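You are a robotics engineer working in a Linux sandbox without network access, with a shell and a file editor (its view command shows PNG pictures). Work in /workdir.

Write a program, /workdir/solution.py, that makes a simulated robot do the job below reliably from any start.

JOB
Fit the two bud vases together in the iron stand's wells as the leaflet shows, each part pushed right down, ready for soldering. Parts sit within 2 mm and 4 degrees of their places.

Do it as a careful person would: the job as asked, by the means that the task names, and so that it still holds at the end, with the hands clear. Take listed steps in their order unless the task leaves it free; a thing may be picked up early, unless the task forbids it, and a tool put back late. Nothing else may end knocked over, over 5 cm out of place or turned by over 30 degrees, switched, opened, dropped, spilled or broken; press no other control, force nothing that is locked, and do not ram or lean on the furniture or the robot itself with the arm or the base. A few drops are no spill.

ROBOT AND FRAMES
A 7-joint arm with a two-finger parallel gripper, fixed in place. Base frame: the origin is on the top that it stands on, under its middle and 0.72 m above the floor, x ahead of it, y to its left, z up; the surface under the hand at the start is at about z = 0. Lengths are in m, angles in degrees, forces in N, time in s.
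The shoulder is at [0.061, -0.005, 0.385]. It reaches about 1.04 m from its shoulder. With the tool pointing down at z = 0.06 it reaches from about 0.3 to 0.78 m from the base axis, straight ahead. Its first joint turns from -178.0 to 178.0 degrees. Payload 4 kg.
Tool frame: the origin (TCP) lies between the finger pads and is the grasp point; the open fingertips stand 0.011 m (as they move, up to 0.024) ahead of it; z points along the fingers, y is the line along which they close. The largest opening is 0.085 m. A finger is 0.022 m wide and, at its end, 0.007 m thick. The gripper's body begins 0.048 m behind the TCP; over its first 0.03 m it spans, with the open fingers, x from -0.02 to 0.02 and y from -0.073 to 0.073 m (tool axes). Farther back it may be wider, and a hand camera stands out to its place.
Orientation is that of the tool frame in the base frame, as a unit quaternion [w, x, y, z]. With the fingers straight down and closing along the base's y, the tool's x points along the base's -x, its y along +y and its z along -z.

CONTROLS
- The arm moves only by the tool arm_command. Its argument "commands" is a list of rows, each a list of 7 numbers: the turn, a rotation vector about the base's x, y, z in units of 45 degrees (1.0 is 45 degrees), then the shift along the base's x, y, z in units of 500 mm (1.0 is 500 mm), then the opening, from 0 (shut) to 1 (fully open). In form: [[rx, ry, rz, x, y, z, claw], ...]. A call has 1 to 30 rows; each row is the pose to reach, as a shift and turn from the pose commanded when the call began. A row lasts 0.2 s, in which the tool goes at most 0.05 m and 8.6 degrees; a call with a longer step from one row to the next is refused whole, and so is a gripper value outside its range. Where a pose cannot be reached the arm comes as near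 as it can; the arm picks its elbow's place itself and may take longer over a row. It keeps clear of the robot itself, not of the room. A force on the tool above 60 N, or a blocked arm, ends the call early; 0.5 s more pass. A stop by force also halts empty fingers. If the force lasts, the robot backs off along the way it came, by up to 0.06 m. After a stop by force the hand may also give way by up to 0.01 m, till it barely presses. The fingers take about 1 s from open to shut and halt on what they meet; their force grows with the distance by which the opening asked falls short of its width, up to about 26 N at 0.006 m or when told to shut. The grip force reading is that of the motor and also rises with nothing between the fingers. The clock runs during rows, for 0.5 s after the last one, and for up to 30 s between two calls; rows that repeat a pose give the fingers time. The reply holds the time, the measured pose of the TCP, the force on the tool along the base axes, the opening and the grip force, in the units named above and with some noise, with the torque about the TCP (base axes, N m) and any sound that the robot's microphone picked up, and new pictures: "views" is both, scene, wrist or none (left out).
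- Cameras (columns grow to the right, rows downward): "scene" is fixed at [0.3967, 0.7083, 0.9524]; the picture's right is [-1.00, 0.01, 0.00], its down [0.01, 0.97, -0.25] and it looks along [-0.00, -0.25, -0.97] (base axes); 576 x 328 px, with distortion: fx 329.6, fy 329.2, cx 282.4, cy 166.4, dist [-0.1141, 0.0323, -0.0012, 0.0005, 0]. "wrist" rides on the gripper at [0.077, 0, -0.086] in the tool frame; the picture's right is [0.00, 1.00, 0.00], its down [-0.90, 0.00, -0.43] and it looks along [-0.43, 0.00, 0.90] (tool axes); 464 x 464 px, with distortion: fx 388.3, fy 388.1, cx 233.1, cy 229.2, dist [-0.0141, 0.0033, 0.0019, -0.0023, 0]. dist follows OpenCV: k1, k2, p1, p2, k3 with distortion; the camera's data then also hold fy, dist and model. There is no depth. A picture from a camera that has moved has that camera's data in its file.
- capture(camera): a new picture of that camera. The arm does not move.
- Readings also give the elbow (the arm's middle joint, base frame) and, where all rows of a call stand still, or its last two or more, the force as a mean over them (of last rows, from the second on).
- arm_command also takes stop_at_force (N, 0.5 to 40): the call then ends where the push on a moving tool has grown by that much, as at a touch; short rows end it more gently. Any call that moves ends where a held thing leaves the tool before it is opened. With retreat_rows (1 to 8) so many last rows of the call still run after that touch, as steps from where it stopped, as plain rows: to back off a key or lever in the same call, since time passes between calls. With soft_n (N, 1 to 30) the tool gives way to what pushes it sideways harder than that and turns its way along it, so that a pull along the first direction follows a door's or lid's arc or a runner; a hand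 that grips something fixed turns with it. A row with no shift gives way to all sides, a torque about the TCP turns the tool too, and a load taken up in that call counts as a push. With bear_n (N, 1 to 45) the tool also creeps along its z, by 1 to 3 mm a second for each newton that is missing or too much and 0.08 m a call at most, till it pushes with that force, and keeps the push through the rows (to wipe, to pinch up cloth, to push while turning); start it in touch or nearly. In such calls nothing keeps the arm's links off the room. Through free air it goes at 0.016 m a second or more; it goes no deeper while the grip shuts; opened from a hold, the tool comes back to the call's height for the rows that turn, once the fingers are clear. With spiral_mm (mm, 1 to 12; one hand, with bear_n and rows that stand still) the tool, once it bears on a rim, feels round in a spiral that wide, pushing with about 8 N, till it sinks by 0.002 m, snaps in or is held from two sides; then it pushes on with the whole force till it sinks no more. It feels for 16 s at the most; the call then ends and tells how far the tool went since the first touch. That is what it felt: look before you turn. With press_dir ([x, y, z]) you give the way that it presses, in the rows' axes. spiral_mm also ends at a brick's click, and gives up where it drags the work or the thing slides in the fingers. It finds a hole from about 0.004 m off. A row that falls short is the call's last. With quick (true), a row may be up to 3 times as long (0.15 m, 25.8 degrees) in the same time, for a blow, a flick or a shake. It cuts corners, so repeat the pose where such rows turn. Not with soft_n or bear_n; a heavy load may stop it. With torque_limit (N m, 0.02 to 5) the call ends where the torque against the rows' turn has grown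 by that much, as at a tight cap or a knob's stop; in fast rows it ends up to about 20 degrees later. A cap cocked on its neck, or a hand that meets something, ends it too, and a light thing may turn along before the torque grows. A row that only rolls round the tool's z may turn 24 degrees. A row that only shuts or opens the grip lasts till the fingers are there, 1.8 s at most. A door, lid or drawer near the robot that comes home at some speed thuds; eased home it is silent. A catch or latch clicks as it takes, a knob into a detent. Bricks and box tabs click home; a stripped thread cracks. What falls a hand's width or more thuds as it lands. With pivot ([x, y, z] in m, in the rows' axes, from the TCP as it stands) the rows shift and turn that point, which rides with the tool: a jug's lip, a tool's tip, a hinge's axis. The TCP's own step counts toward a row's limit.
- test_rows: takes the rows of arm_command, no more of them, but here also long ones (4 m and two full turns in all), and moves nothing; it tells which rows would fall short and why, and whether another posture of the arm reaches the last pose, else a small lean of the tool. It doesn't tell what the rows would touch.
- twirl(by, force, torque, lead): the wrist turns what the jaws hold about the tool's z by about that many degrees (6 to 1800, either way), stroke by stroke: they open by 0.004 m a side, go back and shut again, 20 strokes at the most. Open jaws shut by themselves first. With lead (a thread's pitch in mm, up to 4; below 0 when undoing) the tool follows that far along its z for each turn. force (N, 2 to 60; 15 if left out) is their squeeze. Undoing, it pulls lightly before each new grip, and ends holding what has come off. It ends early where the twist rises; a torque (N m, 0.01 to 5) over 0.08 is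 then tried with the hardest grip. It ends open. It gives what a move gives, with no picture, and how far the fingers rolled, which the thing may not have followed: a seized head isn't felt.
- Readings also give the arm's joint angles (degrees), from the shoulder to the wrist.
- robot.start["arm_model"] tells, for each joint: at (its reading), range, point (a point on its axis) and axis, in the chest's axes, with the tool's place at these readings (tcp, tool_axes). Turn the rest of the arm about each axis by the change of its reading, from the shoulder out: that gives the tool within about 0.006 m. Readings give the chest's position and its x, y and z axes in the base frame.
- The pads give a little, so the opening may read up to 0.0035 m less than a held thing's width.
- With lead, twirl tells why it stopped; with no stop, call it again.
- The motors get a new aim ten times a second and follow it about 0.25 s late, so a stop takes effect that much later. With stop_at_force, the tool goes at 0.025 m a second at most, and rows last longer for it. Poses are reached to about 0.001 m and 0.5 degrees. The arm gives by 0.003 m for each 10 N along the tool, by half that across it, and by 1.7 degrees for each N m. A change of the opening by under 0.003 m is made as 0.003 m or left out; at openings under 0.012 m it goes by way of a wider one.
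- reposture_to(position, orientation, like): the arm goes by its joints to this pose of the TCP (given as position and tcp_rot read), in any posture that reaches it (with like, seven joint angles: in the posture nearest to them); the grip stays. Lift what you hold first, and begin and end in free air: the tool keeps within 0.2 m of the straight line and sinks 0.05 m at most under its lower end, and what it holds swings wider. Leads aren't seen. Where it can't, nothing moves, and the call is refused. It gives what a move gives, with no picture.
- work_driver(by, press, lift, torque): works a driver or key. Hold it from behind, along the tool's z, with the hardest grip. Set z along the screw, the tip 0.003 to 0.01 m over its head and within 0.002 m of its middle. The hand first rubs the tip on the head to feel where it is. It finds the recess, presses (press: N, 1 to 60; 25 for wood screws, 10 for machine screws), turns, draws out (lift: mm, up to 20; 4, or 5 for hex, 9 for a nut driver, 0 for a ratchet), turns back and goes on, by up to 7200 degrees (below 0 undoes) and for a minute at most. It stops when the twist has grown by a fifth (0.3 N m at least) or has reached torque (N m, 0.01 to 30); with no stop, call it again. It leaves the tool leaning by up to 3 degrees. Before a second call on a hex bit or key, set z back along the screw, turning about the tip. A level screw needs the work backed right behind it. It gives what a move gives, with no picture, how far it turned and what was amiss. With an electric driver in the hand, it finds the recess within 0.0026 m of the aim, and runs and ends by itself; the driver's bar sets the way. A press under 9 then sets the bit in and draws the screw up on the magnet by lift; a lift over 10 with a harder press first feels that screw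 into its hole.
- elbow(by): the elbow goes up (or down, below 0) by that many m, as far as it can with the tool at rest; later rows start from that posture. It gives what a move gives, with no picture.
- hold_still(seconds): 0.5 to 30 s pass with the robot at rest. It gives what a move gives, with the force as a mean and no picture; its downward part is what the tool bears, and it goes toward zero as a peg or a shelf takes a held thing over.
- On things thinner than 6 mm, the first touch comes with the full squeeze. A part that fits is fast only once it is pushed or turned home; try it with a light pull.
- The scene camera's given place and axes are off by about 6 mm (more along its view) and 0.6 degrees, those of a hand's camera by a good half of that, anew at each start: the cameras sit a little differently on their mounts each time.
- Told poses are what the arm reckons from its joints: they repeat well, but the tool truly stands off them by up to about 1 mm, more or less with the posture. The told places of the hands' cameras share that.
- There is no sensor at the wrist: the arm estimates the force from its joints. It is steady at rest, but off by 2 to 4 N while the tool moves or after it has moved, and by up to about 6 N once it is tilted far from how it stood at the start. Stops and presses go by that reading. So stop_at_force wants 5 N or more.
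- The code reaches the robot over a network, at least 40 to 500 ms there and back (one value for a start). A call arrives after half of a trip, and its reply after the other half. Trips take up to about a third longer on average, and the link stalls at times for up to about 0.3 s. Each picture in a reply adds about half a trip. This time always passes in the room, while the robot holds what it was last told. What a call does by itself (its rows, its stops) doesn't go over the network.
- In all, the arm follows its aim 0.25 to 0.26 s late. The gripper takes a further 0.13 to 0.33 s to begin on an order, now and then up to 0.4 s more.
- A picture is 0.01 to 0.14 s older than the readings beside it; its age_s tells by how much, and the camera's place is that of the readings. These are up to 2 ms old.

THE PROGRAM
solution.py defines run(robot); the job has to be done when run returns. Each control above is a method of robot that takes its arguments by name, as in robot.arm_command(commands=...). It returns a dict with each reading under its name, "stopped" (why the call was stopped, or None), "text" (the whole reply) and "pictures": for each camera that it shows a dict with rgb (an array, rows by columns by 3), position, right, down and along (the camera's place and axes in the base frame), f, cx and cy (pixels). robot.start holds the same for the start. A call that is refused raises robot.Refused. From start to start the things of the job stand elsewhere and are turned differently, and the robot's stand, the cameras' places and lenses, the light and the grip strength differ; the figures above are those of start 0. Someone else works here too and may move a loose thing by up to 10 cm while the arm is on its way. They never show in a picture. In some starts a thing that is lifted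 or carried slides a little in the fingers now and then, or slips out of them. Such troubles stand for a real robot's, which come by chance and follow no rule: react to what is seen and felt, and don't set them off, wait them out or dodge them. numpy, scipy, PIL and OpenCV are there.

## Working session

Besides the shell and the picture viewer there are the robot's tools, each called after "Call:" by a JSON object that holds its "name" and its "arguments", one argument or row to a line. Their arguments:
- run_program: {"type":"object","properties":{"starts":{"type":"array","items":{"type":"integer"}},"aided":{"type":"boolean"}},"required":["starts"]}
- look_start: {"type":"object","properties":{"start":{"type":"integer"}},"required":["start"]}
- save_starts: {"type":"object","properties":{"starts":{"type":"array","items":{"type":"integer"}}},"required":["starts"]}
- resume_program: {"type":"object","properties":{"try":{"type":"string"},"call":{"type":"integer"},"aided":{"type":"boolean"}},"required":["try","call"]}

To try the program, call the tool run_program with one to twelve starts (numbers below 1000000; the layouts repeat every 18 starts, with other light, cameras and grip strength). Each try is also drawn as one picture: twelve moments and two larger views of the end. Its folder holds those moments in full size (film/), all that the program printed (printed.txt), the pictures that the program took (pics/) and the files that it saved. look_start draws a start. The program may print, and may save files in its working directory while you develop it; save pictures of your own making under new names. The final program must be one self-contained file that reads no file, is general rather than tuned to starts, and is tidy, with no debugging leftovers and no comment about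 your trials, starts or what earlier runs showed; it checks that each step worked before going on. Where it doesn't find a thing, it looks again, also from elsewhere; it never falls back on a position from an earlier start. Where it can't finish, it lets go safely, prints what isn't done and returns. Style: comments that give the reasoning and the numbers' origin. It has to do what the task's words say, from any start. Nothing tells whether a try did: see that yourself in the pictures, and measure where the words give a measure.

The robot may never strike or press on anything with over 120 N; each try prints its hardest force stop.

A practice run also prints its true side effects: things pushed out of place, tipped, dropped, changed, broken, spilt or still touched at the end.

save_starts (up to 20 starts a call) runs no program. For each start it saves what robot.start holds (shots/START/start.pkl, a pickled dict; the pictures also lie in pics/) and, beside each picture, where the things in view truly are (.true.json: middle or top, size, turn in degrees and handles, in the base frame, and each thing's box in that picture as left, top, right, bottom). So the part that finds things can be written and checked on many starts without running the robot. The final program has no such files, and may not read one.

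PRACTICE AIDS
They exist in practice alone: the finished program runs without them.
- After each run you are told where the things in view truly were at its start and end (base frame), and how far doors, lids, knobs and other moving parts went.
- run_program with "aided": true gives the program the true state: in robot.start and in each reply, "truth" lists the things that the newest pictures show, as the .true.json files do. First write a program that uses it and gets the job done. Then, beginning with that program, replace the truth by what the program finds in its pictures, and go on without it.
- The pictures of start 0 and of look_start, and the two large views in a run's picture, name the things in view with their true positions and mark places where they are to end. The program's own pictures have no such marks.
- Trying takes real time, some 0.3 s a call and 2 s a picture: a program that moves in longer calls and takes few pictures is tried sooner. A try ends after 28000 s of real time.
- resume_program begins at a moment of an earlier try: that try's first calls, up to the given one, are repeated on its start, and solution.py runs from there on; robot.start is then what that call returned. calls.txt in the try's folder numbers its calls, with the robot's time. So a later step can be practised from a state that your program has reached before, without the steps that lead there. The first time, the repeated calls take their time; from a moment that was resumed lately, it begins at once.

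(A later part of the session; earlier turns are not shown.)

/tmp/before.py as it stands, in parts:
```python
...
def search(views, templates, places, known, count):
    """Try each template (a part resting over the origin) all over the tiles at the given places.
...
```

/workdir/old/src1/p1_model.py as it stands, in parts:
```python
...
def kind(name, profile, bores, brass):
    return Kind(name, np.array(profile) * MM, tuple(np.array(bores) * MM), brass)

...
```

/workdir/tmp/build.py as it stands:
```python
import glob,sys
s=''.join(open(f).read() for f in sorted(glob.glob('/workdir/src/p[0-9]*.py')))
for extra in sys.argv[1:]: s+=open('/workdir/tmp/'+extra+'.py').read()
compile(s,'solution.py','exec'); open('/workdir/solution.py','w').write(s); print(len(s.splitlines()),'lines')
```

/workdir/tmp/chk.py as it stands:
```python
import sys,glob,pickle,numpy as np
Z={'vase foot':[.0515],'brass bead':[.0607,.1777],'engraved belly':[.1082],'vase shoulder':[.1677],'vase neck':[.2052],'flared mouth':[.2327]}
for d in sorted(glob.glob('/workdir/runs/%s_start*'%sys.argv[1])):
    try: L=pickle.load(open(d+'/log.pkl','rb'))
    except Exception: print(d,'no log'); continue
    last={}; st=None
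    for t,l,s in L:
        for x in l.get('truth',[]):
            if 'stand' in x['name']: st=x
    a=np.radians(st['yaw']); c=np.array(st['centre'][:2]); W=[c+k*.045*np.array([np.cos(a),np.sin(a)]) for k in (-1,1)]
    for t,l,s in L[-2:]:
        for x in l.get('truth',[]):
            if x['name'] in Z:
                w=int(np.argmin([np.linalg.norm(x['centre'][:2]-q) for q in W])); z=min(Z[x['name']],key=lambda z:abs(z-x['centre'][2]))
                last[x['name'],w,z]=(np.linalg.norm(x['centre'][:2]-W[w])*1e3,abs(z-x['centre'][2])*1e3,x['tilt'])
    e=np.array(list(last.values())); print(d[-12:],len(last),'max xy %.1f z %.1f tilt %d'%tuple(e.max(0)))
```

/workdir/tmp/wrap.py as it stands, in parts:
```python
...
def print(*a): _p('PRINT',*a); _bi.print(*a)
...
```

Call:
{"name": "run_program", "arguments": {
  "starts": [105,15,33,26,30,34,36,37,38,40,41,44],
  "aided": true
}}

```text
start 105: the program ran to its end; ended at 865 s after 484 calls; force stops 0; side effects: none; picture: runs/021_start105/film.png
truly, at the start (base frame, m): vase foot middle [0.484, 0.414, 0.036], turned 135.0 degrees; vase foot middle [0.287, 0.352, 0.036], turned 103.0 degrees; brass bead middle [0.455, 0.317, 0.017], turned 40.0 degrees; brass bead middle [0.313, 0.584, 0.017], turned 64.0 degrees; engraved belly middle [0.445, 0.247, 0.055], turned 135.0 degrees; engraved belly middle [0.257, 0.612, 0.055], turned -42.0 degrees; vase shoulder middle [0.374, 0.284, 0.036], turned -142.0 degrees; vase shoulder middle [0.228, 0.411, 0.036], turned -162.0 degrees; brass bead middle [0.357, 0.548, 0.017], turned 112.0 degrees; brass bead middle [0.458, 0.485, 0.017], turned -156.0 degrees; vase neck middle [0.404, 0.495, 0.035], turned 173.0 degrees; vase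 neck middle [0.173, 0.626, 0.035], turned 135.0 degrees; flared mouth middle [0.554, 0.317, 0.026], turned 161.0 degrees; flared mouth middle [0.167, 0.478, 0.026], turned 6.0 degrees; iron soldering stand middle [0.336, 0.456, 0.023], turned 135.0 degrees; vase parts board middle [0.336, 0.456, 0.01], turned 135.0 degrees
truly, at the end (base frame, m): vase foot middle [0.305, 0.488, 0.052], turned 53.0 degrees; vase foot middle [0.367, 0.425, 0.052], turned 153.0 degrees; brass bead middle [0.304, 0.488, 0.178], turned -50.0 degrees; brass bead middle [0.305, 0.488, 0.061], turned 25.0 degrees; engraved belly middle [0.305, 0.488, 0.108], turned 95.0 degrees; engraved belly middle [0.368, 0.425, 0.108], turned -2.0 degrees; vase shoulder middle [0.304, 0.488, 0.168], turned -163.0 degrees; vase shoulder middle [0.367, 0.425, 0.168], turned 158.0 degrees; brass bead middle [0.367, 0.425, 0.061], turned 180.0 degrees; brass bead middle [0.367, 0.425, 0.178], turned -66.0 degrees; vase neck middle [0.367, 0.425, 0.205], turned -97.0 degrees; vase neck middle [0.304, 0.488, 0.205], turned 15.0 degrees; flared mouth middle [0.304, 0.488, 0.233], turned 130.0 degrees; flared mouth middle [0.368, 0.424, 0.233], turned 86.0 degrees; iron soldering stand middle [0.336, 0.456, 0.023], turned 135.0 degrees; vase parts board middle [0.336, 0.456, 0.01], turned 135.0 degrees
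Setback: a foot is not where it was.
Both vases are fitted.

start 15: the program ran to its end; ended at 844 s after 484 calls; force stops 0; side effects: none; picture: runs/021_start15/film.png
truly, at the start (base frame, m): vase foot middle [0.484, 0.414, 0.036], turned 135.0 degrees; vase foot middle [0.287, 0.352, 0.036], turned 103.0 degrees; brass bead middle [0.455, 0.317, 0.017], turned 40.0 degrees; brass bead middle [0.313, 0.584, 0.017], turned 64.0 degrees; engraved belly middle [0.445, 0.247, 0.055], turned 135.0 degrees; engraved belly middle [0.257, 0.612, 0.055], turned -42.0 degrees; vase shoulder middle [0.374, 0.284, 0.036], turned -142.0 degrees; vase shoulder middle [0.228, 0.411, 0.036], turned -162.0 degrees; brass bead middle [0.357, 0.548, 0.017], turned 112.0 degrees; brass bead middle [0.458, 0.485, 0.017], turned -156.0 degrees; vase neck middle [0.404, 0.495, 0.035], turned 173.0 degrees; vase neck middle [0.173, 0.626, 0.035], turned 135.0 degrees; flared mouth middle [0.554, 0.317, 0.026], turned 161.0 degrees; flared mouth middle [0.167, 0.478, 0.026], turned 6.0 degrees; bud vase leaflet middle [0.118, 0.269, 0.133], turned 137.0 degrees; iron soldering stand middle [0.336, 0.456, 0.023], turned 135.0 degrees
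truly, at the end (base frame, m): vase foot middle [0.304, 0.488, 0.052], turned 45.0 degrees; vase foot middle [0.368, 0.425, 0.052], turned 146.0 degrees; brass bead middle [0.304, 0.488, 0.178], turned -50.0 degrees; brass bead middle [0.304, 0.488, 0.061], turned 26.0 degrees; engraved belly middle [0.305, 0.488, 0.108], turned 95.0 degrees; engraved belly middle [0.368, 0.424, 0.108], turned 8.0 degrees; vase shoulder middle [0.304, 0.489, 0.168], turned -163.0 degrees; vase shoulder middle [0.368, 0.425, 0.168], turned 158.0 degrees; brass bead middle [0.367, 0.425, 0.061], turned -158.0 degrees; brass bead middle [0.368, 0.425, 0.178], turned -66.0 degrees; vase neck middle [0.368, 0.425, 0.205], turned -107.0 degrees; vase neck middle [0.304, 0.488, 0.205], turned -5.0 degrees; flared mouth middle [0.304, 0.488, 0.233], turned 131.0 degrees; flared mouth middle [0.368, 0.425, 0.233], turned 97.0 degrees; iron soldering stand middle [0.336, 0.456, 0.023], turned 135.0 degrees; vase parts board middle [0.336, 0.456, 0.01], turned 135.0 degrees
Setback: a foot is not where it was.
Both vases are fitted.

start 33: the program ran to its end; ended at 915 s after 487 calls; force stops 0; side effects: none; picture: runs/021_start33/film.png
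truly, at the start (base frame, m): vase foot middle [0.484, 0.414, 0.036], turned 135.0 degrees; vase foot middle [0.287, 0.352, 0.036], turned 103.0 degrees; brass bead middle [0.455, 0.317, 0.017], turned 40.0 degrees; brass bead middle [0.313, 0.584, 0.017], turned 64.0 degrees; engraved belly middle [0.445, 0.247, 0.055], turned 135.0 degrees; engraved belly middle [0.257, 0.612, 0.055], turned -42.0 degrees; vase shoulder middle [0.374, 0.284, 0.036], turned -142.0 degrees; vase shoulder middle [0.228, 0.411, 0.036], turned -162.0 degrees; brass bead middle [0.357, 0.548, 0.017], turned 112.0 degrees; brass bead middle [0.458, 0.485, 0.017], turned -156.0 degrees; vase neck middle [0.404, 0.495, 0.035], turned 173.0 degrees; vase neck middle [0.173, 0.626, 0.035], turned 135.0 degrees; flared mouth middle [0.554, 0.317, 0.026], turned 161.0 degrees; flared mouth middle [0.167, 0.478, 0.026], turned 6.0 degrees; bud vase leaflet middle [0.118, 0.269, 0.133], turned 137.0 degrees; iron soldering stand middle [0.336, 0.456, 0.023], turned 135.0 degrees
truly, at the end (base frame, m): vase foot middle [0.305, 0.488, 0.052], turned 45.0 degrees; vase foot middle [0.368, 0.425, 0.052], turned 153.0 degrees; brass bead middle [0.305, 0.489, 0.178], turned -50.0 degrees; brass bead middle [0.305, 0.488, 0.061], turned 26.0 degrees; engraved belly middle [0.304, 0.488, 0.108], turned 94.0 degrees; engraved belly middle [0.368, 0.425, 0.108], turned -3.0 degrees; vase shoulder middle [0.304, 0.488, 0.168], turned -163.0 degrees; vase shoulder middle [0.368, 0.425, 0.168], turned 158.0 degrees; brass bead middle [0.368, 0.425, 0.061], turned -158.0 degrees; brass bead middle [0.367, 0.425, 0.178], turned -52.0 degrees; vase neck middle [0.368, 0.425, 0.205], turned -97.0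 degrees; vase neck middle [0.305, 0.488, 0.205], turned 6.0 degrees; flared mouth middle [0.304, 0.488, 0.233], turned 131.0 degrees; flared mouth middle [0.367, 0.425, 0.233], turned 87.0 degrees; iron soldering stand middle [0.336, 0.456, 0.023], turned 135.0 degrees; vase parts board middle [0.336, 0.456, 0.01], turned 135.0 degrees
Setback: a bead is not where it was.
Both vases are fitted.

start 26: the program ran to its end; ended at 826 s after 499 calls; force stops 0; side effects: none; picture: runs/021_start26/film.png
truly, at the start (base frame, m): vase foot middle [0.477, 0.395, 0.036], turned -173.0 degrees; vase foot middle [0.25, 0.551, 0.036], turned -50.0 degrees; brass bead middle [0.374, 0.333, 0.017], turned -119.0 degrees; brass bead middle [0.38, 0.484, 0.017], turned 171.0 degrees; engraved belly middle [0.41, 0.212, 0.055], turned 135.0 degrees; engraved belly middle [0.32, 0.51, 0.055], turned -43.0 degrees; vase shoulder middle [0.35, 0.272, 0.036], turned 135.0 degrees; vase shoulder middle [0.083, 0.533, 0.036], turned -28.0 degrees; brass bead middle [0.475, 0.277, 0.017], turned 20.0 degrees; brass bead middle [0.231, 0.368, 0.017], turned 155.0 degrees; vase neck middle [0.303, 0.334, 0.035], turned 59.0 degrees; vase neck middle [0.191, 0.526, 0.035], turned -130.0 degrees; flared mouth middle [0.513, 0.315, 0.026], turned 135.0 degrees; flared mouth middle [0.153, 0.477, 0.026], turned 162.0 degrees; bud vase leaflet middle [0.158, 0.204, 0.133], turned 138.0 degrees; iron soldering stand middle [0.301, 0.421, 0.023], turned 135.0 degrees
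truly, at the end (base frame, m): vase foot middle [0.27, 0.453, 0.052], turned 97.0 degrees; vase foot middle [0.332, 0.389, 0.052], turned -20.0 degrees; brass bead middle [0.332, 0.389, 0.061], turned -89.0 degrees; brass bead middle [0.333, 0.389, 0.178], turned -170.0 degrees; engraved belly middle [0.269, 0.453, 0.108], turned 95.0 degrees; engraved belly middle [0.332, 0.389, 0.108], turned 47.0 degrees; vase shoulder middle [0.332, 0.389, 0.168], turned -85.0 degrees; vase shoulder middle [0.269, 0.453, 0.168], turned -168.0 degrees; brass bead middle [0.269, 0.453, 0.178], turned -69.0 degrees; brass bead middle [0.27, 0.453, 0.061], turned 5.0 degrees; vase neck middle [0.269, 0.452, 0.205], turned -21.0 degrees; vase neck middle [0.332, 0.388, 0.205], turned -80.0 degrees; flared mouth middle [0.269, 0.452, 0.233], turned 45.0 degrees; flared mouth middle [0.332, 0.389, 0.233], turned 132.0 degrees; iron soldering stand middle [0.301, 0.421, 0.023], turned 135.0 degrees; vase parts board middle [0.301, 0.421, 0.01], turned 135.0 degrees
Setback: a neck has to be put down elsewhere first.
Both vases are fitted.

start 30: the program ran to its end; ended at 911 s after 487 calls; force stops 0; side effects: none; picture: runs/021_start30/film.png
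truly, at the start (base frame, m): vase foot middle [0.255, 0.4, 0.036], turned -89.0 degrees; vase foot middle [0.348, 0.569, 0.036], turned 156.0 degrees; brass bead middle [0.298, 0.343, 0.017], turned -110.0 degrees; brass bead middle [0.248, 0.562, 0.017], turned 84.0 degrees; engraved belly middle [0.482, 0.237, 0.055], turned -137.0 degrees; engraved belly middle [0.1, 0.551, 0.055], turned -111.0 degrees; vase shoulder middle [0.532, 0.356, 0.036], turned 116.0 degrees; vase shoulder middle [0.187, 0.506, 0.036], turned 135.0 degrees; brass bead middle [0.398, 0.344, 0.017], turned 37.0 degrees; brass bead middle [0.465, 0.418, 0.017], turned 66.0 degrees; vase neck middle [0.389, 0.286, 0.035], turned -173.0 degrees; vase neck middle [0.173, 0.626, 0.035], turned 135.0 degrees; flared mouth middle [0.442, 0.484, 0.026], turned -71.0 degrees; flared mouth middle [0.23, 0.668, 0.026], turned 135.0 degrees; hand brush middle [0.544, 0.085, 0.039], turned -129.0 degrees; nail brush middle [0.361, -0.057, 0.017], turned 173.0 degrees
truly, at the end (base frame, m): vase foot middle [0.305, 0.488, 0.052], turned 112.0 degrees; vase foot middle [0.368, 0.424, 0.052], turned -124.0 degrees; brass bead middle [0.304, 0.488, 0.178], turned 25.0 degrees; brass bead middle [0.305, 0.488, 0.061], turned -57.0 degrees; engraved belly middle [0.304, 0.488, 0.108], turned -178.0 degrees; engraved belly middle [0.368, 0.425, 0.108], turned -36.0 degrees; vase shoulder middle [0.304, 0.488, 0.168], turned 26.0 degrees; vase shoulder middle [0.368, 0.425, 0.168], turned 177.0 degrees; brass bead middle [0.368, 0.425, 0.061], turned 77.0 degrees; brass bead middle [0.368, 0.425, 0.178], turned 155.0 degrees; vase neck middle [0.368, 0.424, 0.205], turned -22.0 degrees; vase neck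 middle [0.304, 0.488, 0.205], turned -8.0 degrees; flared mouth middle [0.368, 0.424, 0.233], turned 10.0 degrees; flared mouth middle [0.305, 0.488, 0.233], turned -75.0 degrees; iron soldering stand middle [0.336, 0.456, 0.023], turned 135.0 degrees; vase parts board middle [0.336, 0.456, 0.01], turned 135.0 degrees
Setback: a belly is not where it was.
Both vases are fitted.

start 34: the program ran to its end; ended at 807 s after 467 calls; force stops 0; side effects: none; picture: runs/021_start34/film.png
truly, at the start (base frame, m): vase foot middle [0.373, 0.53, 0.036], turned 36.0 degrees; vase foot middle [0.335, 0.605, 0.036], turned -130.0 degrees; brass bead middle [0.463, 0.336, 0.017], turned 135.0 degrees; brass bead middle [0.215, 0.646, 0.017], turned 38.0 degrees; engraved belly middle [0.486, 0.242, 0.055], turned 113.0 degrees; engraved belly middle [0.095, 0.574, 0.055], turned -147.0 degrees; vase shoulder middle [0.396, 0.283, 0.036], turned 177.0 degrees; vase shoulder middle [0.308, 0.365, 0.036], turned 39.0 degrees; brass bead middle [0.441, 0.407, 0.017], turned 112.0 degrees; brass bead middle [0.434, 0.477, 0.017], turned 140.0 degrees; vase neck middle [0.502, 0.413, 0.035], turned 68.0 degrees; vase neck middle [0.173, 0.626, 0.035], turned 135.0 degrees; flared mouth middle [0.535, 0.315, 0.026], turned 159.0 degrees; flared mouth middle [0.187, 0.451, 0.026], turned -89.0 degrees; hand brush middle [0.544, 0.085, 0.039], turned -129.0 degrees; nail brush middle [0.361, -0.057, 0.017], turned 173.0 degrees
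truly, at the end (base frame, m): vase foot middle [0.367, 0.425, 0.052], turned 126.0 degrees; vase foot middle [0.304, 0.488, 0.052], turned 140.0 degrees; brass bead middle [0.367, 0.425, 0.178], turned -115.0 degrees; brass bead middle [0.304, 0.488, 0.178], turned -33.0 degrees; engraved belly middle [0.368, 0.424, 0.108], turned -107.0 degrees; engraved belly middle [0.304, 0.488, 0.108], turned 63.0 degrees; vase shoulder middle [0.304, 0.488, 0.168], turned 147.0 degrees; vase shoulder middle [0.367, 0.425, 0.168], turned 79.0 degrees; brass bead middle [0.367, 0.425, 0.061], turned -119.0 degrees; brass bead middle [0.304, 0.487, 0.061], turned 50.0 degrees; vase neck middle [0.368, 0.425, 0.205], turned 158.0 degrees; vase neck middle [0.304, 0.488, 0.205], turned 15.0 degrees; flared mouth middle [0.304, 0.487, 0.233], turned 109.0 degrees; flared mouth middle [0.368, 0.424, 0.233], turned -10.0 degrees; iron soldering stand middle [0.336, 0.456, 0.023], turned 135.0 degrees; vase parts board middle [0.336, 0.456, 0.01], turned 135.0 degrees
Both vases are fitted.

start 36: the program ran to its end; ended at 963 s after 537 calls; force stops 0; side effects: none; picture: runs/021_start36/film.png
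truly, at the start (base frame, m): vase foot middle [0.487, 0.446, 0.036], turned -149.0 degrees; vase foot middle [0.321, 0.618, 0.036], turned -114.0 degrees; brass bead middle [0.414, 0.472, 0.017], turned -48.0 degrees; brass bead middle [0.216, 0.583, 0.017], turned 135.0 degrees; engraved belly middle [0.445, 0.247, 0.055], turned 135.0 degrees; engraved belly middle [0.127, 0.566, 0.055], turned 135.0 degrees; vase shoulder middle [0.328, 0.338, 0.036], turned 5.0 degrees; vase shoulder middle [0.195, 0.471, 0.036], turned 97.0 degrees; brass bead middle [0.421, 0.378, 0.017], turned 135.0 degrees; brass bead middle [0.233, 0.534, 0.017], turned 166.0 degrees; vase neck middle [0.39, 0.508, 0.035], turned 49.0 degrees; vase neck middle [0.169, 0.607, 0.035], turned 28.0 degrees; flared mouth middle [0.548, 0.35, 0.026], turned 135.0 degrees; flared mouth middle [0.235, 0.648, 0.026], turned 20.0 degrees; fringed cloth middle [-0.372, 0.522, 0.331], its own corners [[-0.161, 0.631, 0.291], [-0.298, 0.726, 0.304], [-0.59, 0.443, 0.353], [-0.416, 0.274, 0.35]], 100% lying open; holding cord middle [-0.334, 0.558, 0.186]
truly, at the end (base frame, m): vase foot middle [0.368, 0.424, 0.052], turned -59.0 degrees; vase foot middle [0.304, 0.488, 0.052], turned 116.0 degrees; brass bead middle [0.368, 0.425, 0.178], turned 44.0 degrees; brass bead middle [0.304, 0.489, 0.178], turned -13.0 degrees; engraved belly middle [0.304, 0.488, 0.108], turned 95.0 degrees; engraved belly middle [0.368, 0.424, 0.108], turned 175.0 degrees; vase shoulder middle [0.368, 0.424, 0.168], turned 25.0 degrees; vase shoulder middle [0.304, 0.489, 0.168], turned -62.0 degrees; brass bead middle [0.368, 0.424, 0.061], turned 154.0 degrees; brass bead middle [0.305, 0.488, 0.061], turned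 29.0 degrees; vase neck middle [0.368, 0.424, 0.205], turned 120.0 degrees; vase neck middle [0.304, 0.488, 0.205], turned -112.0 degrees; flared mouth middle [0.304, 0.488, 0.233], turned 45.0 degrees; flared mouth middle [0.368, 0.424, 0.233], turned 80.0 degrees; iron soldering stand middle [0.336, 0.456, 0.023], turned 135.0 degrees; vase parts board middle [0.336, 0.456, 0.01], turned 135.0 degrees
Setback: a bead is not where it was.
Setback: the arm stopped in row 3: the held thing left the tool; the commanded pose is now the measured one.
Setback: the arm stopped in row 5: the held thing left the tool; the commanded pose is now the measured one.
Both vases are fitted.

start 37: the program ran to its end; ended at 1026 s after 494 calls; force stops 0; side effects: none; picture: runs/021_start37/film.png
truly, at the start (base frame, m): vase foot middle [0.49, 0.432, 0.036], turned 162.0 degrees; vase foot middle [0.239, 0.591, 0.036], turned 145.0 degrees; brass bead middle [0.463, 0.336, 0.017], turned 135.0 degrees; brass bead middle [0.303, 0.375, 0.017], turned 109.0 degrees; engraved belly middle [0.436, 0.502, 0.055], turned 55.0 degrees; engraved belly middle [0.231, 0.414, 0.055], turned 137.0 degrees; vase shoulder middle [0.363, 0.31, 0.036], turned 141.0 degrees; vase shoulder middle [0.166, 0.477, 0.036], turned -78.0 degrees; brass bead middle [0.451, 0.287, 0.017], turned 59.0 degrees; brass bead middle [0.126, 0.539, 0.017], turned -157.0 degrees; vase neck middle [0.437, 0.225, 0.035], turned 178.0 degrees; vase neck middle [0.35, 0.575, 0.035], turned -156.0 degrees; flared mouth middle [0.53, 0.356, 0.026], turned 125.0 degrees; flared mouth middle [0.258, 0.681, 0.026], turned 156.0 degrees; hand brush middle [0.544, 0.085, 0.039], turned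 -129.0 degrees; water dish middle [0.705, 0.274, 0.028], turned 135.0 degrees
truly, at the end (base frame, m): vase foot middle [0.304, 0.488, 0.052], turned 34.0 degrees; vase foot middle [0.368, 0.425, 0.052], turned -129.0 degrees; brass bead middle [0.304, 0.488, 0.061], turned 45.0 degrees; brass bead middle [0.368, 0.425, 0.061], turned -100.0 degrees; engraved belly middle [0.367, 0.425, 0.108], turned 145.0 degrees; engraved belly middle [0.305, 0.488, 0.108], turned -32.0 degrees; vase shoulder middle [0.367, 0.425, 0.168], turned -69.0 degrees; vase shoulder middle [0.304, 0.489, 0.168], turned 102.0 degrees; brass bead middle [0.367, 0.425, 0.178], turned 158.0 degrees; brass bead middle [0.304, 0.488, 0.178], turned 62.0 degrees; vase neck middle [0.304, 0.488, 0.205], turned 159.0 degrees; vase neck middle [0.368, 0.424, 0.205], turned -66.0 degrees; flared mouth middle [0.367, 0.425, 0.233], turned 155.0 degrees; flared mouth middle [0.304, 0.488, 0.233], turned 16.0 degrees; iron soldering stand middle [0.336, 0.456, 0.023], turned 135.0 degrees; vase parts board middle [0.336, 0.456, 0.01], turned 135.0 degrees
Setback: the arm stopped in row 3: the held thing left the tool; the commanded pose is now the measured one.
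Both vases are fitted.

start 38: the program ran to its end; ended at 1001 s after 560 calls; force stops 0; side effects: none; picture: runs/021_start38/film.png
truly, at the start (base frame, m): vase foot middle [0.41, 0.194, 0.036], turned -22.0 degrees; vase foot middle [0.612, 0.279, 0.036], turned -150.0 degrees; brass bead middle [0.488, -0.09, 0.017], turned 118.0 degrees; brass bead middle [0.515, 0.31, 0.017], turned 90.0 degrees; engraved belly middle [0.402, -0.117, 0.055], turned -135.0 degrees; engraved belly middle [0.44, 0.36, 0.055], turned 90.0 degrees; vase shoulder middle [0.418, 0.03, 0.036], turned 125.0 degrees; vase shoulder middle [0.44, 0.275, 0.036], turned 90.0 degrees; brass bead middle [0.578, 0.159, 0.017], turned -2.0 degrees; brass bead middle [0.529, 0.247, 0.017], turned 117.0 degrees; vase neck middle [0.515, 0.018, 0.035], turned 180.0 degrees; vase neck middle [0.555, 0.352, 0.035], turned -152.0 degrees; flared mouth middle [0.585, -0.09, 0.026], turned 90.0 degrees; flared mouth middle [0.616, 0.383, 0.026], turned -117.0 degrees; iron soldering stand middle [0.51, 0.135, 0.023], turned 90.0 degrees; vase parts board middle [0.51, 0.135, 0.01], turned 90.0 degrees
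truly, at the end (base frame, m): vase foot middle [0.51, 0.09, 0.052], turned -7.0 degrees; vase foot middle [0.511, 0.18, 0.052], turned 112.0 degrees; brass bead middle [0.511, 0.18, 0.178], turned 23.0 degrees; brass bead middle [0.51, 0.091, 0.178], turned 138.0 degrees; engraved belly middle [0.511, 0.18, 0.108], turned -145.0 degrees; engraved belly middle [0.511, 0.091, 0.108], turned 116.0 degrees; vase shoulder middle [0.51, 0.091, 0.168], turned 148.0 degrees; vase shoulder middle [0.511, 0.18, 0.168], turned -51.0 degrees; brass bead middle [0.511, 0.18, 0.061], turned -92.0 degrees; brass bead middle [0.51, 0.091, 0.061], turned 146.0 degrees; vase neck middle [0.51, 0.09, 0.205], turned -55.0 degrees; vase neck middle [0.51, 0.181, 0.205], turned 79.0 degrees; flared mouth middle [0.51, 0.09, 0.233], turned 180.0 degrees; flared mouth middle [0.51, 0.181, 0.233], turned 115.0 degrees; iron soldering stand middle [0.51, 0.135, 0.023], turned 90.0 degrees; vase parts board middle [0.51, 0.135, 0.01], turned 90.0 degrees
Setback: a foot is not where it was.
Setback: the arm stopped in row 4: the held thing left the tool; the commanded pose is now the measured one.
Setback: the arm stopped in row 4: the held thing left the tool; the commanded pose is now the measured one.
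Setback: the arm stopped in row 12: the held thing left the tool; the commanded pose is now the measured one.
Both vases are fitted.

start 40: the program ran to its end; ended at 813 s after 472 calls; force stops 0; side effects: none; picture: runs/021_start40/film.png
truly, at the start (base frame, m): vase foot middle [0.293, 0.35, 0.036], turned -40.0 degrees; vase foot middle [0.31, 0.624, 0.036], turned -142.0 degrees; brass bead middle [0.252, 0.446, 0.017], turned -136.0 degrees; brass bead middle [0.384, 0.51, 0.017], turned 29.0 degrees; engraved belly middle [0.521, 0.422, 0.055], turned -52.0 degrees; engraved belly middle [0.103, 0.546, 0.055], turned 54.0 degrees; vase shoulder middle [0.441, 0.471, 0.036], turned 67.0 degrees; vase shoulder middle [0.203, 0.493, 0.036], turned 135.0 degrees; brass bead middle [0.495, 0.327, 0.017], turned 140.0 degrees; brass bead middle [0.214, 0.588, 0.017], turned 129.0 degrees; vase neck middle [0.402, 0.284, 0.035], turned 27.0 degrees; vase neck middle [0.173, 0.626, 0.035], turned 135.0 degrees; flared mouth middle [0.562, 0.357, 0.026], turned 180.0 degrees; flared mouth middle [0.23, 0.668, 0.026], turned 135.0 degrees; iron soldering stand middle [0.336, 0.456, 0.023], turned 135.0 degrees; vase parts board middle [0.336, 0.456, 0.01], turned 135.0 degrees
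truly, at the end (base frame, m): vase foot middle [0.368, 0.424, 0.052], turned -39.0 degrees; vase foot middle [0.305, 0.488, 0.052], turned 88.0 degrees; brass bead middle [0.368, 0.424, 0.061], turned -77.0 degrees; brass bead middle [0.305, 0.488, 0.061], turned -100.0 degrees; engraved belly middle [0.368, 0.424, 0.108], turned 38.0 degrees; engraved belly middle [0.305, 0.488, 0.108], turned -116.0 degrees; vase shoulder middle [0.368, 0.424, 0.168], turned 147.0 degrees; vase shoulder middle [0.304, 0.488, 0.168], turned 5.0 degrees; brass bead middle [0.304, 0.488, 0.178], turned 10.0 degrees; brass bead middle [0.368, 0.425, 0.178], turned 180.0 degrees; vase neck middle [0.368, 0.424, 0.205], turned 167.0 degrees; vase neck middle [0.304, 0.488, 0.205], turned 5.0 degrees; flared mouth middle [0.304, 0.488, 0.233], turned 90.0 degrees; flared mouth middle [0.368, 0.424, 0.233], turned 175.0 degrees; iron soldering stand middle [0.336, 0.456, 0.023], turned 135.0 degrees; vase parts board middle [0.336, 0.456, 0.01], turned 135.0 degrees
Both vases are fitted.

start 41: the program ran to its end; ended at 975 s after 511 calls; force stops 0; side effects: none; picture: runs/021_start41/film.png
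truly, at the start (base frame, m): vase foot middle [0.661, -0.072, 0.036], turned -94.0 degrees; vase foot middle [0.661, 0.241, 0.036], turned -55.0 degrees; brass bead middle [0.584, -0.027, 0.017], turned 46.0 degrees; brass bead middle [0.627, 0.113, 0.017], turned 171.0 degrees; engraved belly middle [0.658, -0.169, 0.055], turned 51.0 degrees; engraved belly middle [0.556, 0.298, 0.055], turned -79.0 degrees; vase shoulder middle [0.508, -0.041, 0.036], turned 2.0 degrees; vase shoulder middle [0.469, 0.243, 0.036], turned -150.0 degrees; brass bead middle [0.638, 0.163, 0.017], turned 139.0 degrees; brass bead middle [0.565, 0.2, 0.017], turned 90.0 degrees; vase neck middle [0.565, -0.15, 0.035], turned 90.0 degrees; vase neck middle [0.493, 0.145, 0.035], turned 149.0 degrees; flared mouth middle [0.67, 0.012, 0.026], turned -89.0 degrees; flared mouth middle [0.635, 0.31, 0.026], turned 90.0 degrees; iron soldering stand middle [0.56, 0.085, 0.023], turned 90.0 degrees; bud vase leaflet middle [0.275, -0.001, 0.133], turned 100.0 degrees
truly, at the end (base frame, m): vase foot middle [0.56, 0.13, 0.052], turned 176.0 degrees; vase foot middle [0.56, 0.04, 0.052], turned 34.0 degrees; brass bead middle [0.56, 0.041, 0.178], turned -164.0 degrees; brass bead middle [0.561, 0.04, 0.061], turned -119.0 degrees; engraved belly middle [0.561, 0.13, 0.108], turned -39.0 degrees; engraved belly middle [0.56, 0.04, 0.108], turned -40.0 degrees; vase shoulder middle [0.56, 0.04, 0.168], turned 92.0 degrees; vase shoulder middle [0.56, 0.13, 0.168], turned 50.0 degrees; brass bead middle [0.56, 0.13, 0.178], turned -13.0 degrees; brass bead middle [0.561, 0.13, 0.061], turned -60.0 degrees; vase neck middle [0.56, 0.13, 0.205], turned 110.0 degrees; vase neck middle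 [0.56, 0.04, 0.205], turned -171.0 degrees; flared mouth middle [0.56, 0.041, 0.233], turned 1.0 degrees; flared mouth middle [0.56, 0.13, 0.233], turned -60.0 degrees; iron soldering stand middle [0.56, 0.085, 0.023], turned 90.0 degrees; vase parts board middle [0.56, 0.085, 0.01], turned 90.0 degrees
Setback: a foot is not where it was.
Setback: a neck has to be put down elsewhere first.
Both vases are fitted.

start 44: the program ran to its end; ended at 876 s after 500 calls; force stops 0; side effects: none; picture: runs/021_start44/film.png
truly, at the start (base frame, m): vase foot middle [0.477, 0.395, 0.036], turned -173.0 degrees; vase foot middle [0.25, 0.551, 0.036], turned -50.0 degrees; brass bead middle [0.374, 0.333, 0.017], turned -119.0 degrees; brass bead middle [0.38, 0.484, 0.017], turned 171.0 degrees; engraved belly middle [0.41, 0.212, 0.055], turned 135.0 degrees; engraved belly middle [0.32, 0.51, 0.055], turned -43.0 degrees; vase shoulder middle [0.35, 0.272, 0.036], turned 135.0 degrees; vase shoulder middle [0.083, 0.533, 0.036], turned -28.0 degrees; brass bead middle [0.475, 0.277, 0.017], turned 20.0 degrees; brass bead middle [0.231, 0.368, 0.017], turned 155.0 degrees; vase neck middle [0.303, 0.334, 0.035], turned 59.0 degrees; vase neck middle [0.191, 0.526, 0.035], turned -130.0 degrees; flared mouth middle [0.513, 0.315, 0.026], turned 135.0 degrees; flared mouth middle [0.153, 0.477, 0.026], turned 162.0 degrees; bud vase leaflet middle [0.158, 0.204, 0.133], turned 138.0 degrees; iron soldering stand middle [0.301, 0.421, 0.023], turned 135.0 degrees
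truly, at the end (base frame, m): vase foot middle [0.269, 0.453, 0.052], turned 97.0 degrees; vase foot middle [0.332, 0.389, 0.052], turned -16.0 degrees; brass bead middle [0.332, 0.389, 0.061], turned -90.0 degrees; brass bead middle [0.332, 0.389, 0.178], turned -99.0 degrees; engraved belly middle [0.269, 0.453, 0.108], turned 95.0 degrees; engraved belly middle [0.332, 0.389, 0.108], turned 47.0 degrees; vase shoulder middle [0.332, 0.389, 0.168], turned -85.0 degrees; vase shoulder middle [0.269, 0.452, 0.168], turned -168.0 degrees; brass bead middle [0.269, 0.453, 0.178], turned -69.0 degrees; brass bead middle [0.269, 0.452, 0.061], turned 3.0 degrees; vase neck middle [0.269, 0.452, 0.205], turned -52.0 degrees; vase neck middle [0.332, 0.389, 0.205], turned -80.0 degrees; flared mouth middle [0.269, 0.452, 0.233], turned 56.0 degrees; flared mouth middle [0.332, 0.389, 0.233], turned -158.0 degrees; iron soldering stand middle [0.301, 0.421, 0.023], turned 135.0 degrees; vase parts board middle [0.301, 0.421, 0.01], turned 135.0 degrees
Setback: a neck has to be put down elsewhere first.
Both vases are fitted.
```

```bash
cd /workdir && python3 tmp/chk.py 021; cat > tmp/marg.py <<'E'
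import sys,glob,re,numpy as np
lo={}
for d in sorted(glob.glob('/workdir/runs/%s_start*'%sys.argv[1])):
    L=open(d+'/dbg.txt').read().splitlines(); kind=None
    for i,l in enumerate(L):
        m=re.search(r'== (\w+) \[(.*?)\]',l)
        if m: kind=m[1]; pos=m[2]
        m=re.search(r'(confirm|held|done).* like (\d\.\d\d)',l)
        if m: lo.setdefault(m[1],[]).append((float(m[2]),d[-8:],kind,l[:11]))
        if 'not where' in l or 'moved.' in l:
            nxt=next(x for x in L[i:] if '== '+kind in x); print(d[-8:],l[:12],kind,'was',pos,'| next plan',re.search(r'\[(.*?)\] lean \d+',nxt)[0], '| stock:',[x.strip() for x in next(x for x in L[i:] if 'stock' in x).split('s ',1)[1].split('|') if x.strip().startswith(kind[:3])])
        if 'stock False' in l or 'SPIRAL' in l or 'untangle' in l or 'short' in l: print('   ',d[-8:],l[:60])
for k,v in lo.items():
    v.sort(); print(k,len(v),'median',v[len(v)//2][0],v[:6])
E
python3 tmp/marg.py 021
```

```text
021_start105 14 max xy 1.2 z 0.5 tilt 0
/021_start15 14 max xy 1.2 z 0.5 tilt 0
/021_start26 14 max xy 1.4 z 0.5 tilt 0
/021_start30 14 max xy 0.8 z 0.5 tilt 0
/021_start33 14 max xy 1.4 z 0.5 tilt 0
/021_start34 14 max xy 1.2 z 0.5 tilt 0
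/021_start36 14 max xy 1.2 z 0.5 tilt 0
/021_start37 14 max xy 1.2 z 0.5 tilt 0
/021_start38 14 max xy 1.4 z 0.5 tilt 0
/021_start40 14 max xy 0.8 z 0.5 tilt 0
/021_start41 14 max xy 1.0 z 0.5 tilt 0
/021_start44 14 max xy 0.8 z 0.5 tilt 0
start105  120.7 #59 P foot was -135.   75.   36. | next plan [-189.   45.   36.] lean 0 | stock: ['foo 0.57 [-189   45   36]']
_start15   69.5 #27 P foot was  -39. -108.   36. | next plan [-38. -78.  36.] lean 0 | stock: ['foo 0.72 [-38 -78  36]', 'foo 0.70 [-135   75   36]']
_start30  285.1 #155  belly was  234. -100.   55. | next plan [178. -78.  34.] lean 77 | stock: ['bel 0.70 [178 -78  34] lean 77', 'bel 0.54 [-259  -52   55]']
_start33  532.3 #284  bead was -66. 107.  17. | next plan [-106.   52.   17.] lean 0 | stock: ['bea 0.64 [-184  -14   17]', 'bea 0.58 [-106   52   17]']
_start36  180.0 #93 P bead was -44.  66.  17. | next plan [-115.    5.   17.] lean 0 | stock: ['bea 0.82 [175   5  17]', 'bea 0.80 [-104   97   17]', 'bea 0.78 [128 -18  17]', 'bea 0.74 [-115    5   17]']
    _start38  113.0 #45   ! short [-0.8  0.4 -6.2] time_s: 113.0 position
    _start38  113.0 #45   ! SPIRAL 10 base z 26.8
_start38  134.8 #60 P foot was 143. 102.  36. | next plan [94. 62. 36.] lean 0 | stock: ['foo 0.76 [94 62 36]']
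_start41   73.6 #28 P foot was 156. 101.  36. | next plan [170.  51.  36.] lean 0 | stock: ['foo 0.67 [170  51  36]', 'foo 0.59 [-157  101   36]']
confirm 540 median 0.68 [(0.4, '_start33', 'belly', ' 347.9 #182'), (0.46, '_start34', 'shoulder', ' 384.9 #217'), (0.49, '_start33', 'foot', '  71.7 #27 '), (0.49, '_start33', 'shoulder', ' 415.2 #218'), (0.5, '_start33', 'shoulder', ' 420.1 #221'), (0.51, '_start33', 'foot', '  66.2 #23 ')]
held 684 median 0.72 [(0.5, '_start33', 'foot', ' 133.9 #64 '), (0.51, '_start33', 'foot', ' 104.0 #46 '), (0.52, '_start33', 'shoulder', ' 424.4 #224'), (0.52, '_start40', 'foot', ' 100.8 #48 '), (0.53, '_start33', 'foot', '  80.8 #33 '), (0.53, '_start34', 'shoulder', ' 392.9 #223')]
done 192 median 0.67 [(0.42, '_start36', 'bead', ' 247.3 #131'), (0.43, '_start41', 'neck', ' 780.2 #410'), (0.46, '_start30', 'belly', ' 391.2 #195'), (0.48, '_start40', 'neck', ' 632.0 #370'), (0.49, '_start34', 'neck', ' 628.2 #366'), (0.5, '_start33', 'shoulder', ' 455.8 #242')]
```

```bash
cd /workdir && sed -n 3,26p runs/021_start38/dbg.txt | cut -c1-200; grep -n -B6 -A10 "row 12" runs/021_start38/dbg.txt | cut -c1-190 | head -40
```

```text
  49.1 #22 == foot [  59. -100.   36.] lean 0 h 39 yaw 80 tilt 0 roll 0 ov 8.5 open 31 crowd 2.5
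  65.0 #24   confirm moved [-0.2 -0.2  0. ] like 0.63 err [0.3 0.6 0. ] tilt 0
  65.0 #25 == foot [  59. -100.   36.] lean 0 h 39 yaw 80 tilt 0 roll 0 ov 8.5 open 31 crowd 2.5
  69.9 #28   confirm moved [ 0.2 -0.3  0. ] like 0.60 err [0.1 0.3 0. ] tilt 0
  74.5 #31   confirm moved [-0.2 -0.3  0. ] like 0.62 err [-0.2  0.4  0. ] tilt 0
  77.4 #33   width 0.0129 24.1
  78.2 #34   held [ 0.7 -0.1 15.7] lean 0.0 like 0.62 err [0.  0.2 0. ] tilt 0 z 12.0 F [0.1, 0.5, 0.5]
  85.3 #39   held [ 1.1 -0.1 15. ] lean 0.3 like 0.77 err [0.3 0.  0.4] tilt 0 z 112.6 F [-0.3, 1.4, 0.2]
  85.3 #39   aim -1 [0. 0. 0.] seat z 28.0 yaw 90 tilt 0.2 roll 0.0
  91.3 #42   held [ 1.2 -0.1 14.7] lean 0.6 like 0.73 err [0.8 0.2 1. ] tilt 0 z 49.2 F [0.4, -0.2, -1.0]
  95.5 #44   touch True base z 33.0 [0.7, 0.6, -1.0]
 113.0 #45   ! short [-0.8  0.4 -6.2] time_s: 113.0 position: [0.5095, 0.0902, 0.0805] tcp_rot: [0.003, 0.7, 0.714, -0.005] force: [-2.2, -2.4, 8.1] mean force: [-0.54, -0.21, 6.85] wrist_torque: [-0.
 113.0 #45   ! SPIRAL 10 base z 26.8
 116.2 #48   held [ 0.6 -0.1 12.5] lean 0.6 like 0.66 err [-0.2  0.5  0.4] tilt 0 z 28.6 F [-2.3, -2.5, 8.1]
 123.7 #53   done foot -1 est off [-0.1 -0.1] like 0.58 ('true off', array([0.1, 0.3]), 'z', 0.028, 'tilt', 0) [ 0.2 -0.7]
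 123.7 #54 == foot [144. 102.  36.] lean 0 h 39 yaw 40 tilt 0 roll 0 ov 8.5 open 31 crowd 2.5
 129.6 #56   confirm moved [-0.2 -0.7  0. ] like 0.69 err [-0.   0.5  0. ] tilt 0
 129.6 #57 == foot [143. 102.  36.] lean 0 h 39 yaw 10 tilt 0 roll 0 ov 8.5 open 31 crowd 2.5
 134.8 #60 PRINT Setback: a foot is not where it was.
 150.2 #67 stock True 2s bea 0.82 [175   5  17] | bea 0.76 [112  19  17] | foo 0.76 [94 62 36] | mou 0.76 [-225   75   26] | bea 0.75 [24 68 17] | sho 0.73 [140 -70  36] | mou 0.72 [248 106  26] | bea
 150.2 #68 == foot [94. 62. 36.] lean 0 h 39 yaw 10 tilt 0 roll 0 ov 8.5 open 31 crowd 2.5
 158.4 #70   confirm moved [-0.2 -0.2  0. ] like 0.68 err [0.1 0.3 0. ] tilt 0
 158.4 #71 == foot [93. 62. 36.] lean 0 h 39 yaw 10 tilt 0 roll 0 ov 8.5 open 31 crowd 2.5
 163.3 #74   confirm moved [-0.1  0.   0. ] like 0.69 err [-0.1  0.3  0. ] tilt 0
202- 869.5 #499   confirm moved [ 0.3 -1.   0. ] like 0.75 err [ 0.2 -0.2  0. ] tilt 0
203- 869.5 #500 == mouth [247. 107.  26.] lean 0 h 27 yaw 60 tilt 0 roll 0 ov 11.0 open 62 crowd 2.5
204- 876.6 #503   confirm moved [-0.4 -0.2  0. ] like 0.74 err [0.  0.3 0. ] tilt 0
205- 881.0 #506   confirm moved [-0.  -0.3  0. ] like 0.80 err [-0.2  0.2  0. ] tilt 0
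206- 884.3 #508   width 0.0437 23.9
207- 885.1 #509   held [ 0.1 -0.1 11.3] lean 0.0 like 0.81 err [0.1 0.2 0. ] tilt 0 z 12.0 F [0.9, 0.1, 2.4]
208: 891.2 #513   ! stopped stopped in row 12: the held thing left the tool; the commanded pose is [  61.3   96.8 -119.1] [-0.6, -0.9, -0.1] {}
209: 891.2 #513 PRINT Setback: the arm stopped in row 12: the held thing left the tool; the commanded pose is now the measured one.
210- 892.4 #514   width 0.0 18.7
211- 906.5 #521 stock True 18s mou 0.71 [176  38  28] lean 70
212- 906.5 #522 == mouth [176.  38.  28.] lean 70 h 27 yaw 22 tilt -20 roll 0 ov 11.0 open 70 crowd 1.0
213- 929.5 #524   confirm moved [-0.1 -0.1  0.1] like 0.58 err [-0.4  1.1  0.5] tilt 70
214- 929.5 #525 == mouth [176.  38.  28.] lean 70 h 27 yaw 22 tilt -20 roll 0 ov 11.0 open 70 crowd 1.0
215- 935.7 #528   confirm moved [-0.5 -0.2  0.2] like 0.66 err [-0.9  1.   0.7] tilt 70
216- 939.9 #531   confirm moved [ 0.3 -0.1  0.2] like 0.58 err [-0.7  0.9  0.7] tilt 70
217- 943.2 #533   width 0.0437 23.7
218- 944.0 #534   held [ 0.1 -0.  10.9] lean 71.2 like 0.62 err [-0.6  0.9  0.6] tilt 70 z 24.1 F [-0.6, 0.0, -0.4]
219- 955.3 #540   held [ 0.2 -0.2 11.1] lean 0.3 like 0.67 err [0.6 0.2 0.9] tilt 1 z 288.0 F [-0.7, 3.7, -1.2]
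```

```bash
cd /workdir && python3 tmp/build.py && cp solution.py old/solution_final2.py && md5sum solution.py && awk 'length>100' solution.py; grep -n -i -E "truth|open\(|pickle|trial|debug|dbg" solution.py; grep -n -A22 "def take(self" solution.py; grep -n "^PATIENCE" solution.py
```

```text
1543 lines
747c627eb766fea81520a146a53e000a  solution.py
1337:    def take(self, kind):
1338-        """Get a part of that kind into the fingers, held so that it can be fitted."""
1339-        part, grip = self.choose(kind)
1340-        try:
1341-            grip = self.pick(part, grip)
1342-        except Setback:
1343-            self.bench.failures.append(grip.pose(part))
1344-            raise
1345-        if part.kind is not kind or grip.height != kind.grip:
1346-            raise Setback(f'a {part.kind.name} has to be put down elsewhere first')
1347-
1348-    def pick(self, part, grip):
1349-        """Take a loose part, looking at it again at each stage of the way down, since it may be
1350-        moved meanwhile. Returns the grip that was used."""
1351-        arm, bench, kind = self.arm, self.bench, part.kind
1352-        above = Pose(part.middle, grip.angles[0]).at_height(part.top + 0.09)
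1353-        view = self.look_from(above, grip.opening)
1354-        part = self.confirm(part, view)
1355-        if not self.surveyed:
1356-            self.check_neighbours(view, part)
1357-        self.surveyed = False
1358-        grip = self.plan_grip(part) or grip
1359-        self.travel(grip.pose(part), grip.opening)
1159:PATIENCE = 9            # setbacks in a row before giving up
```

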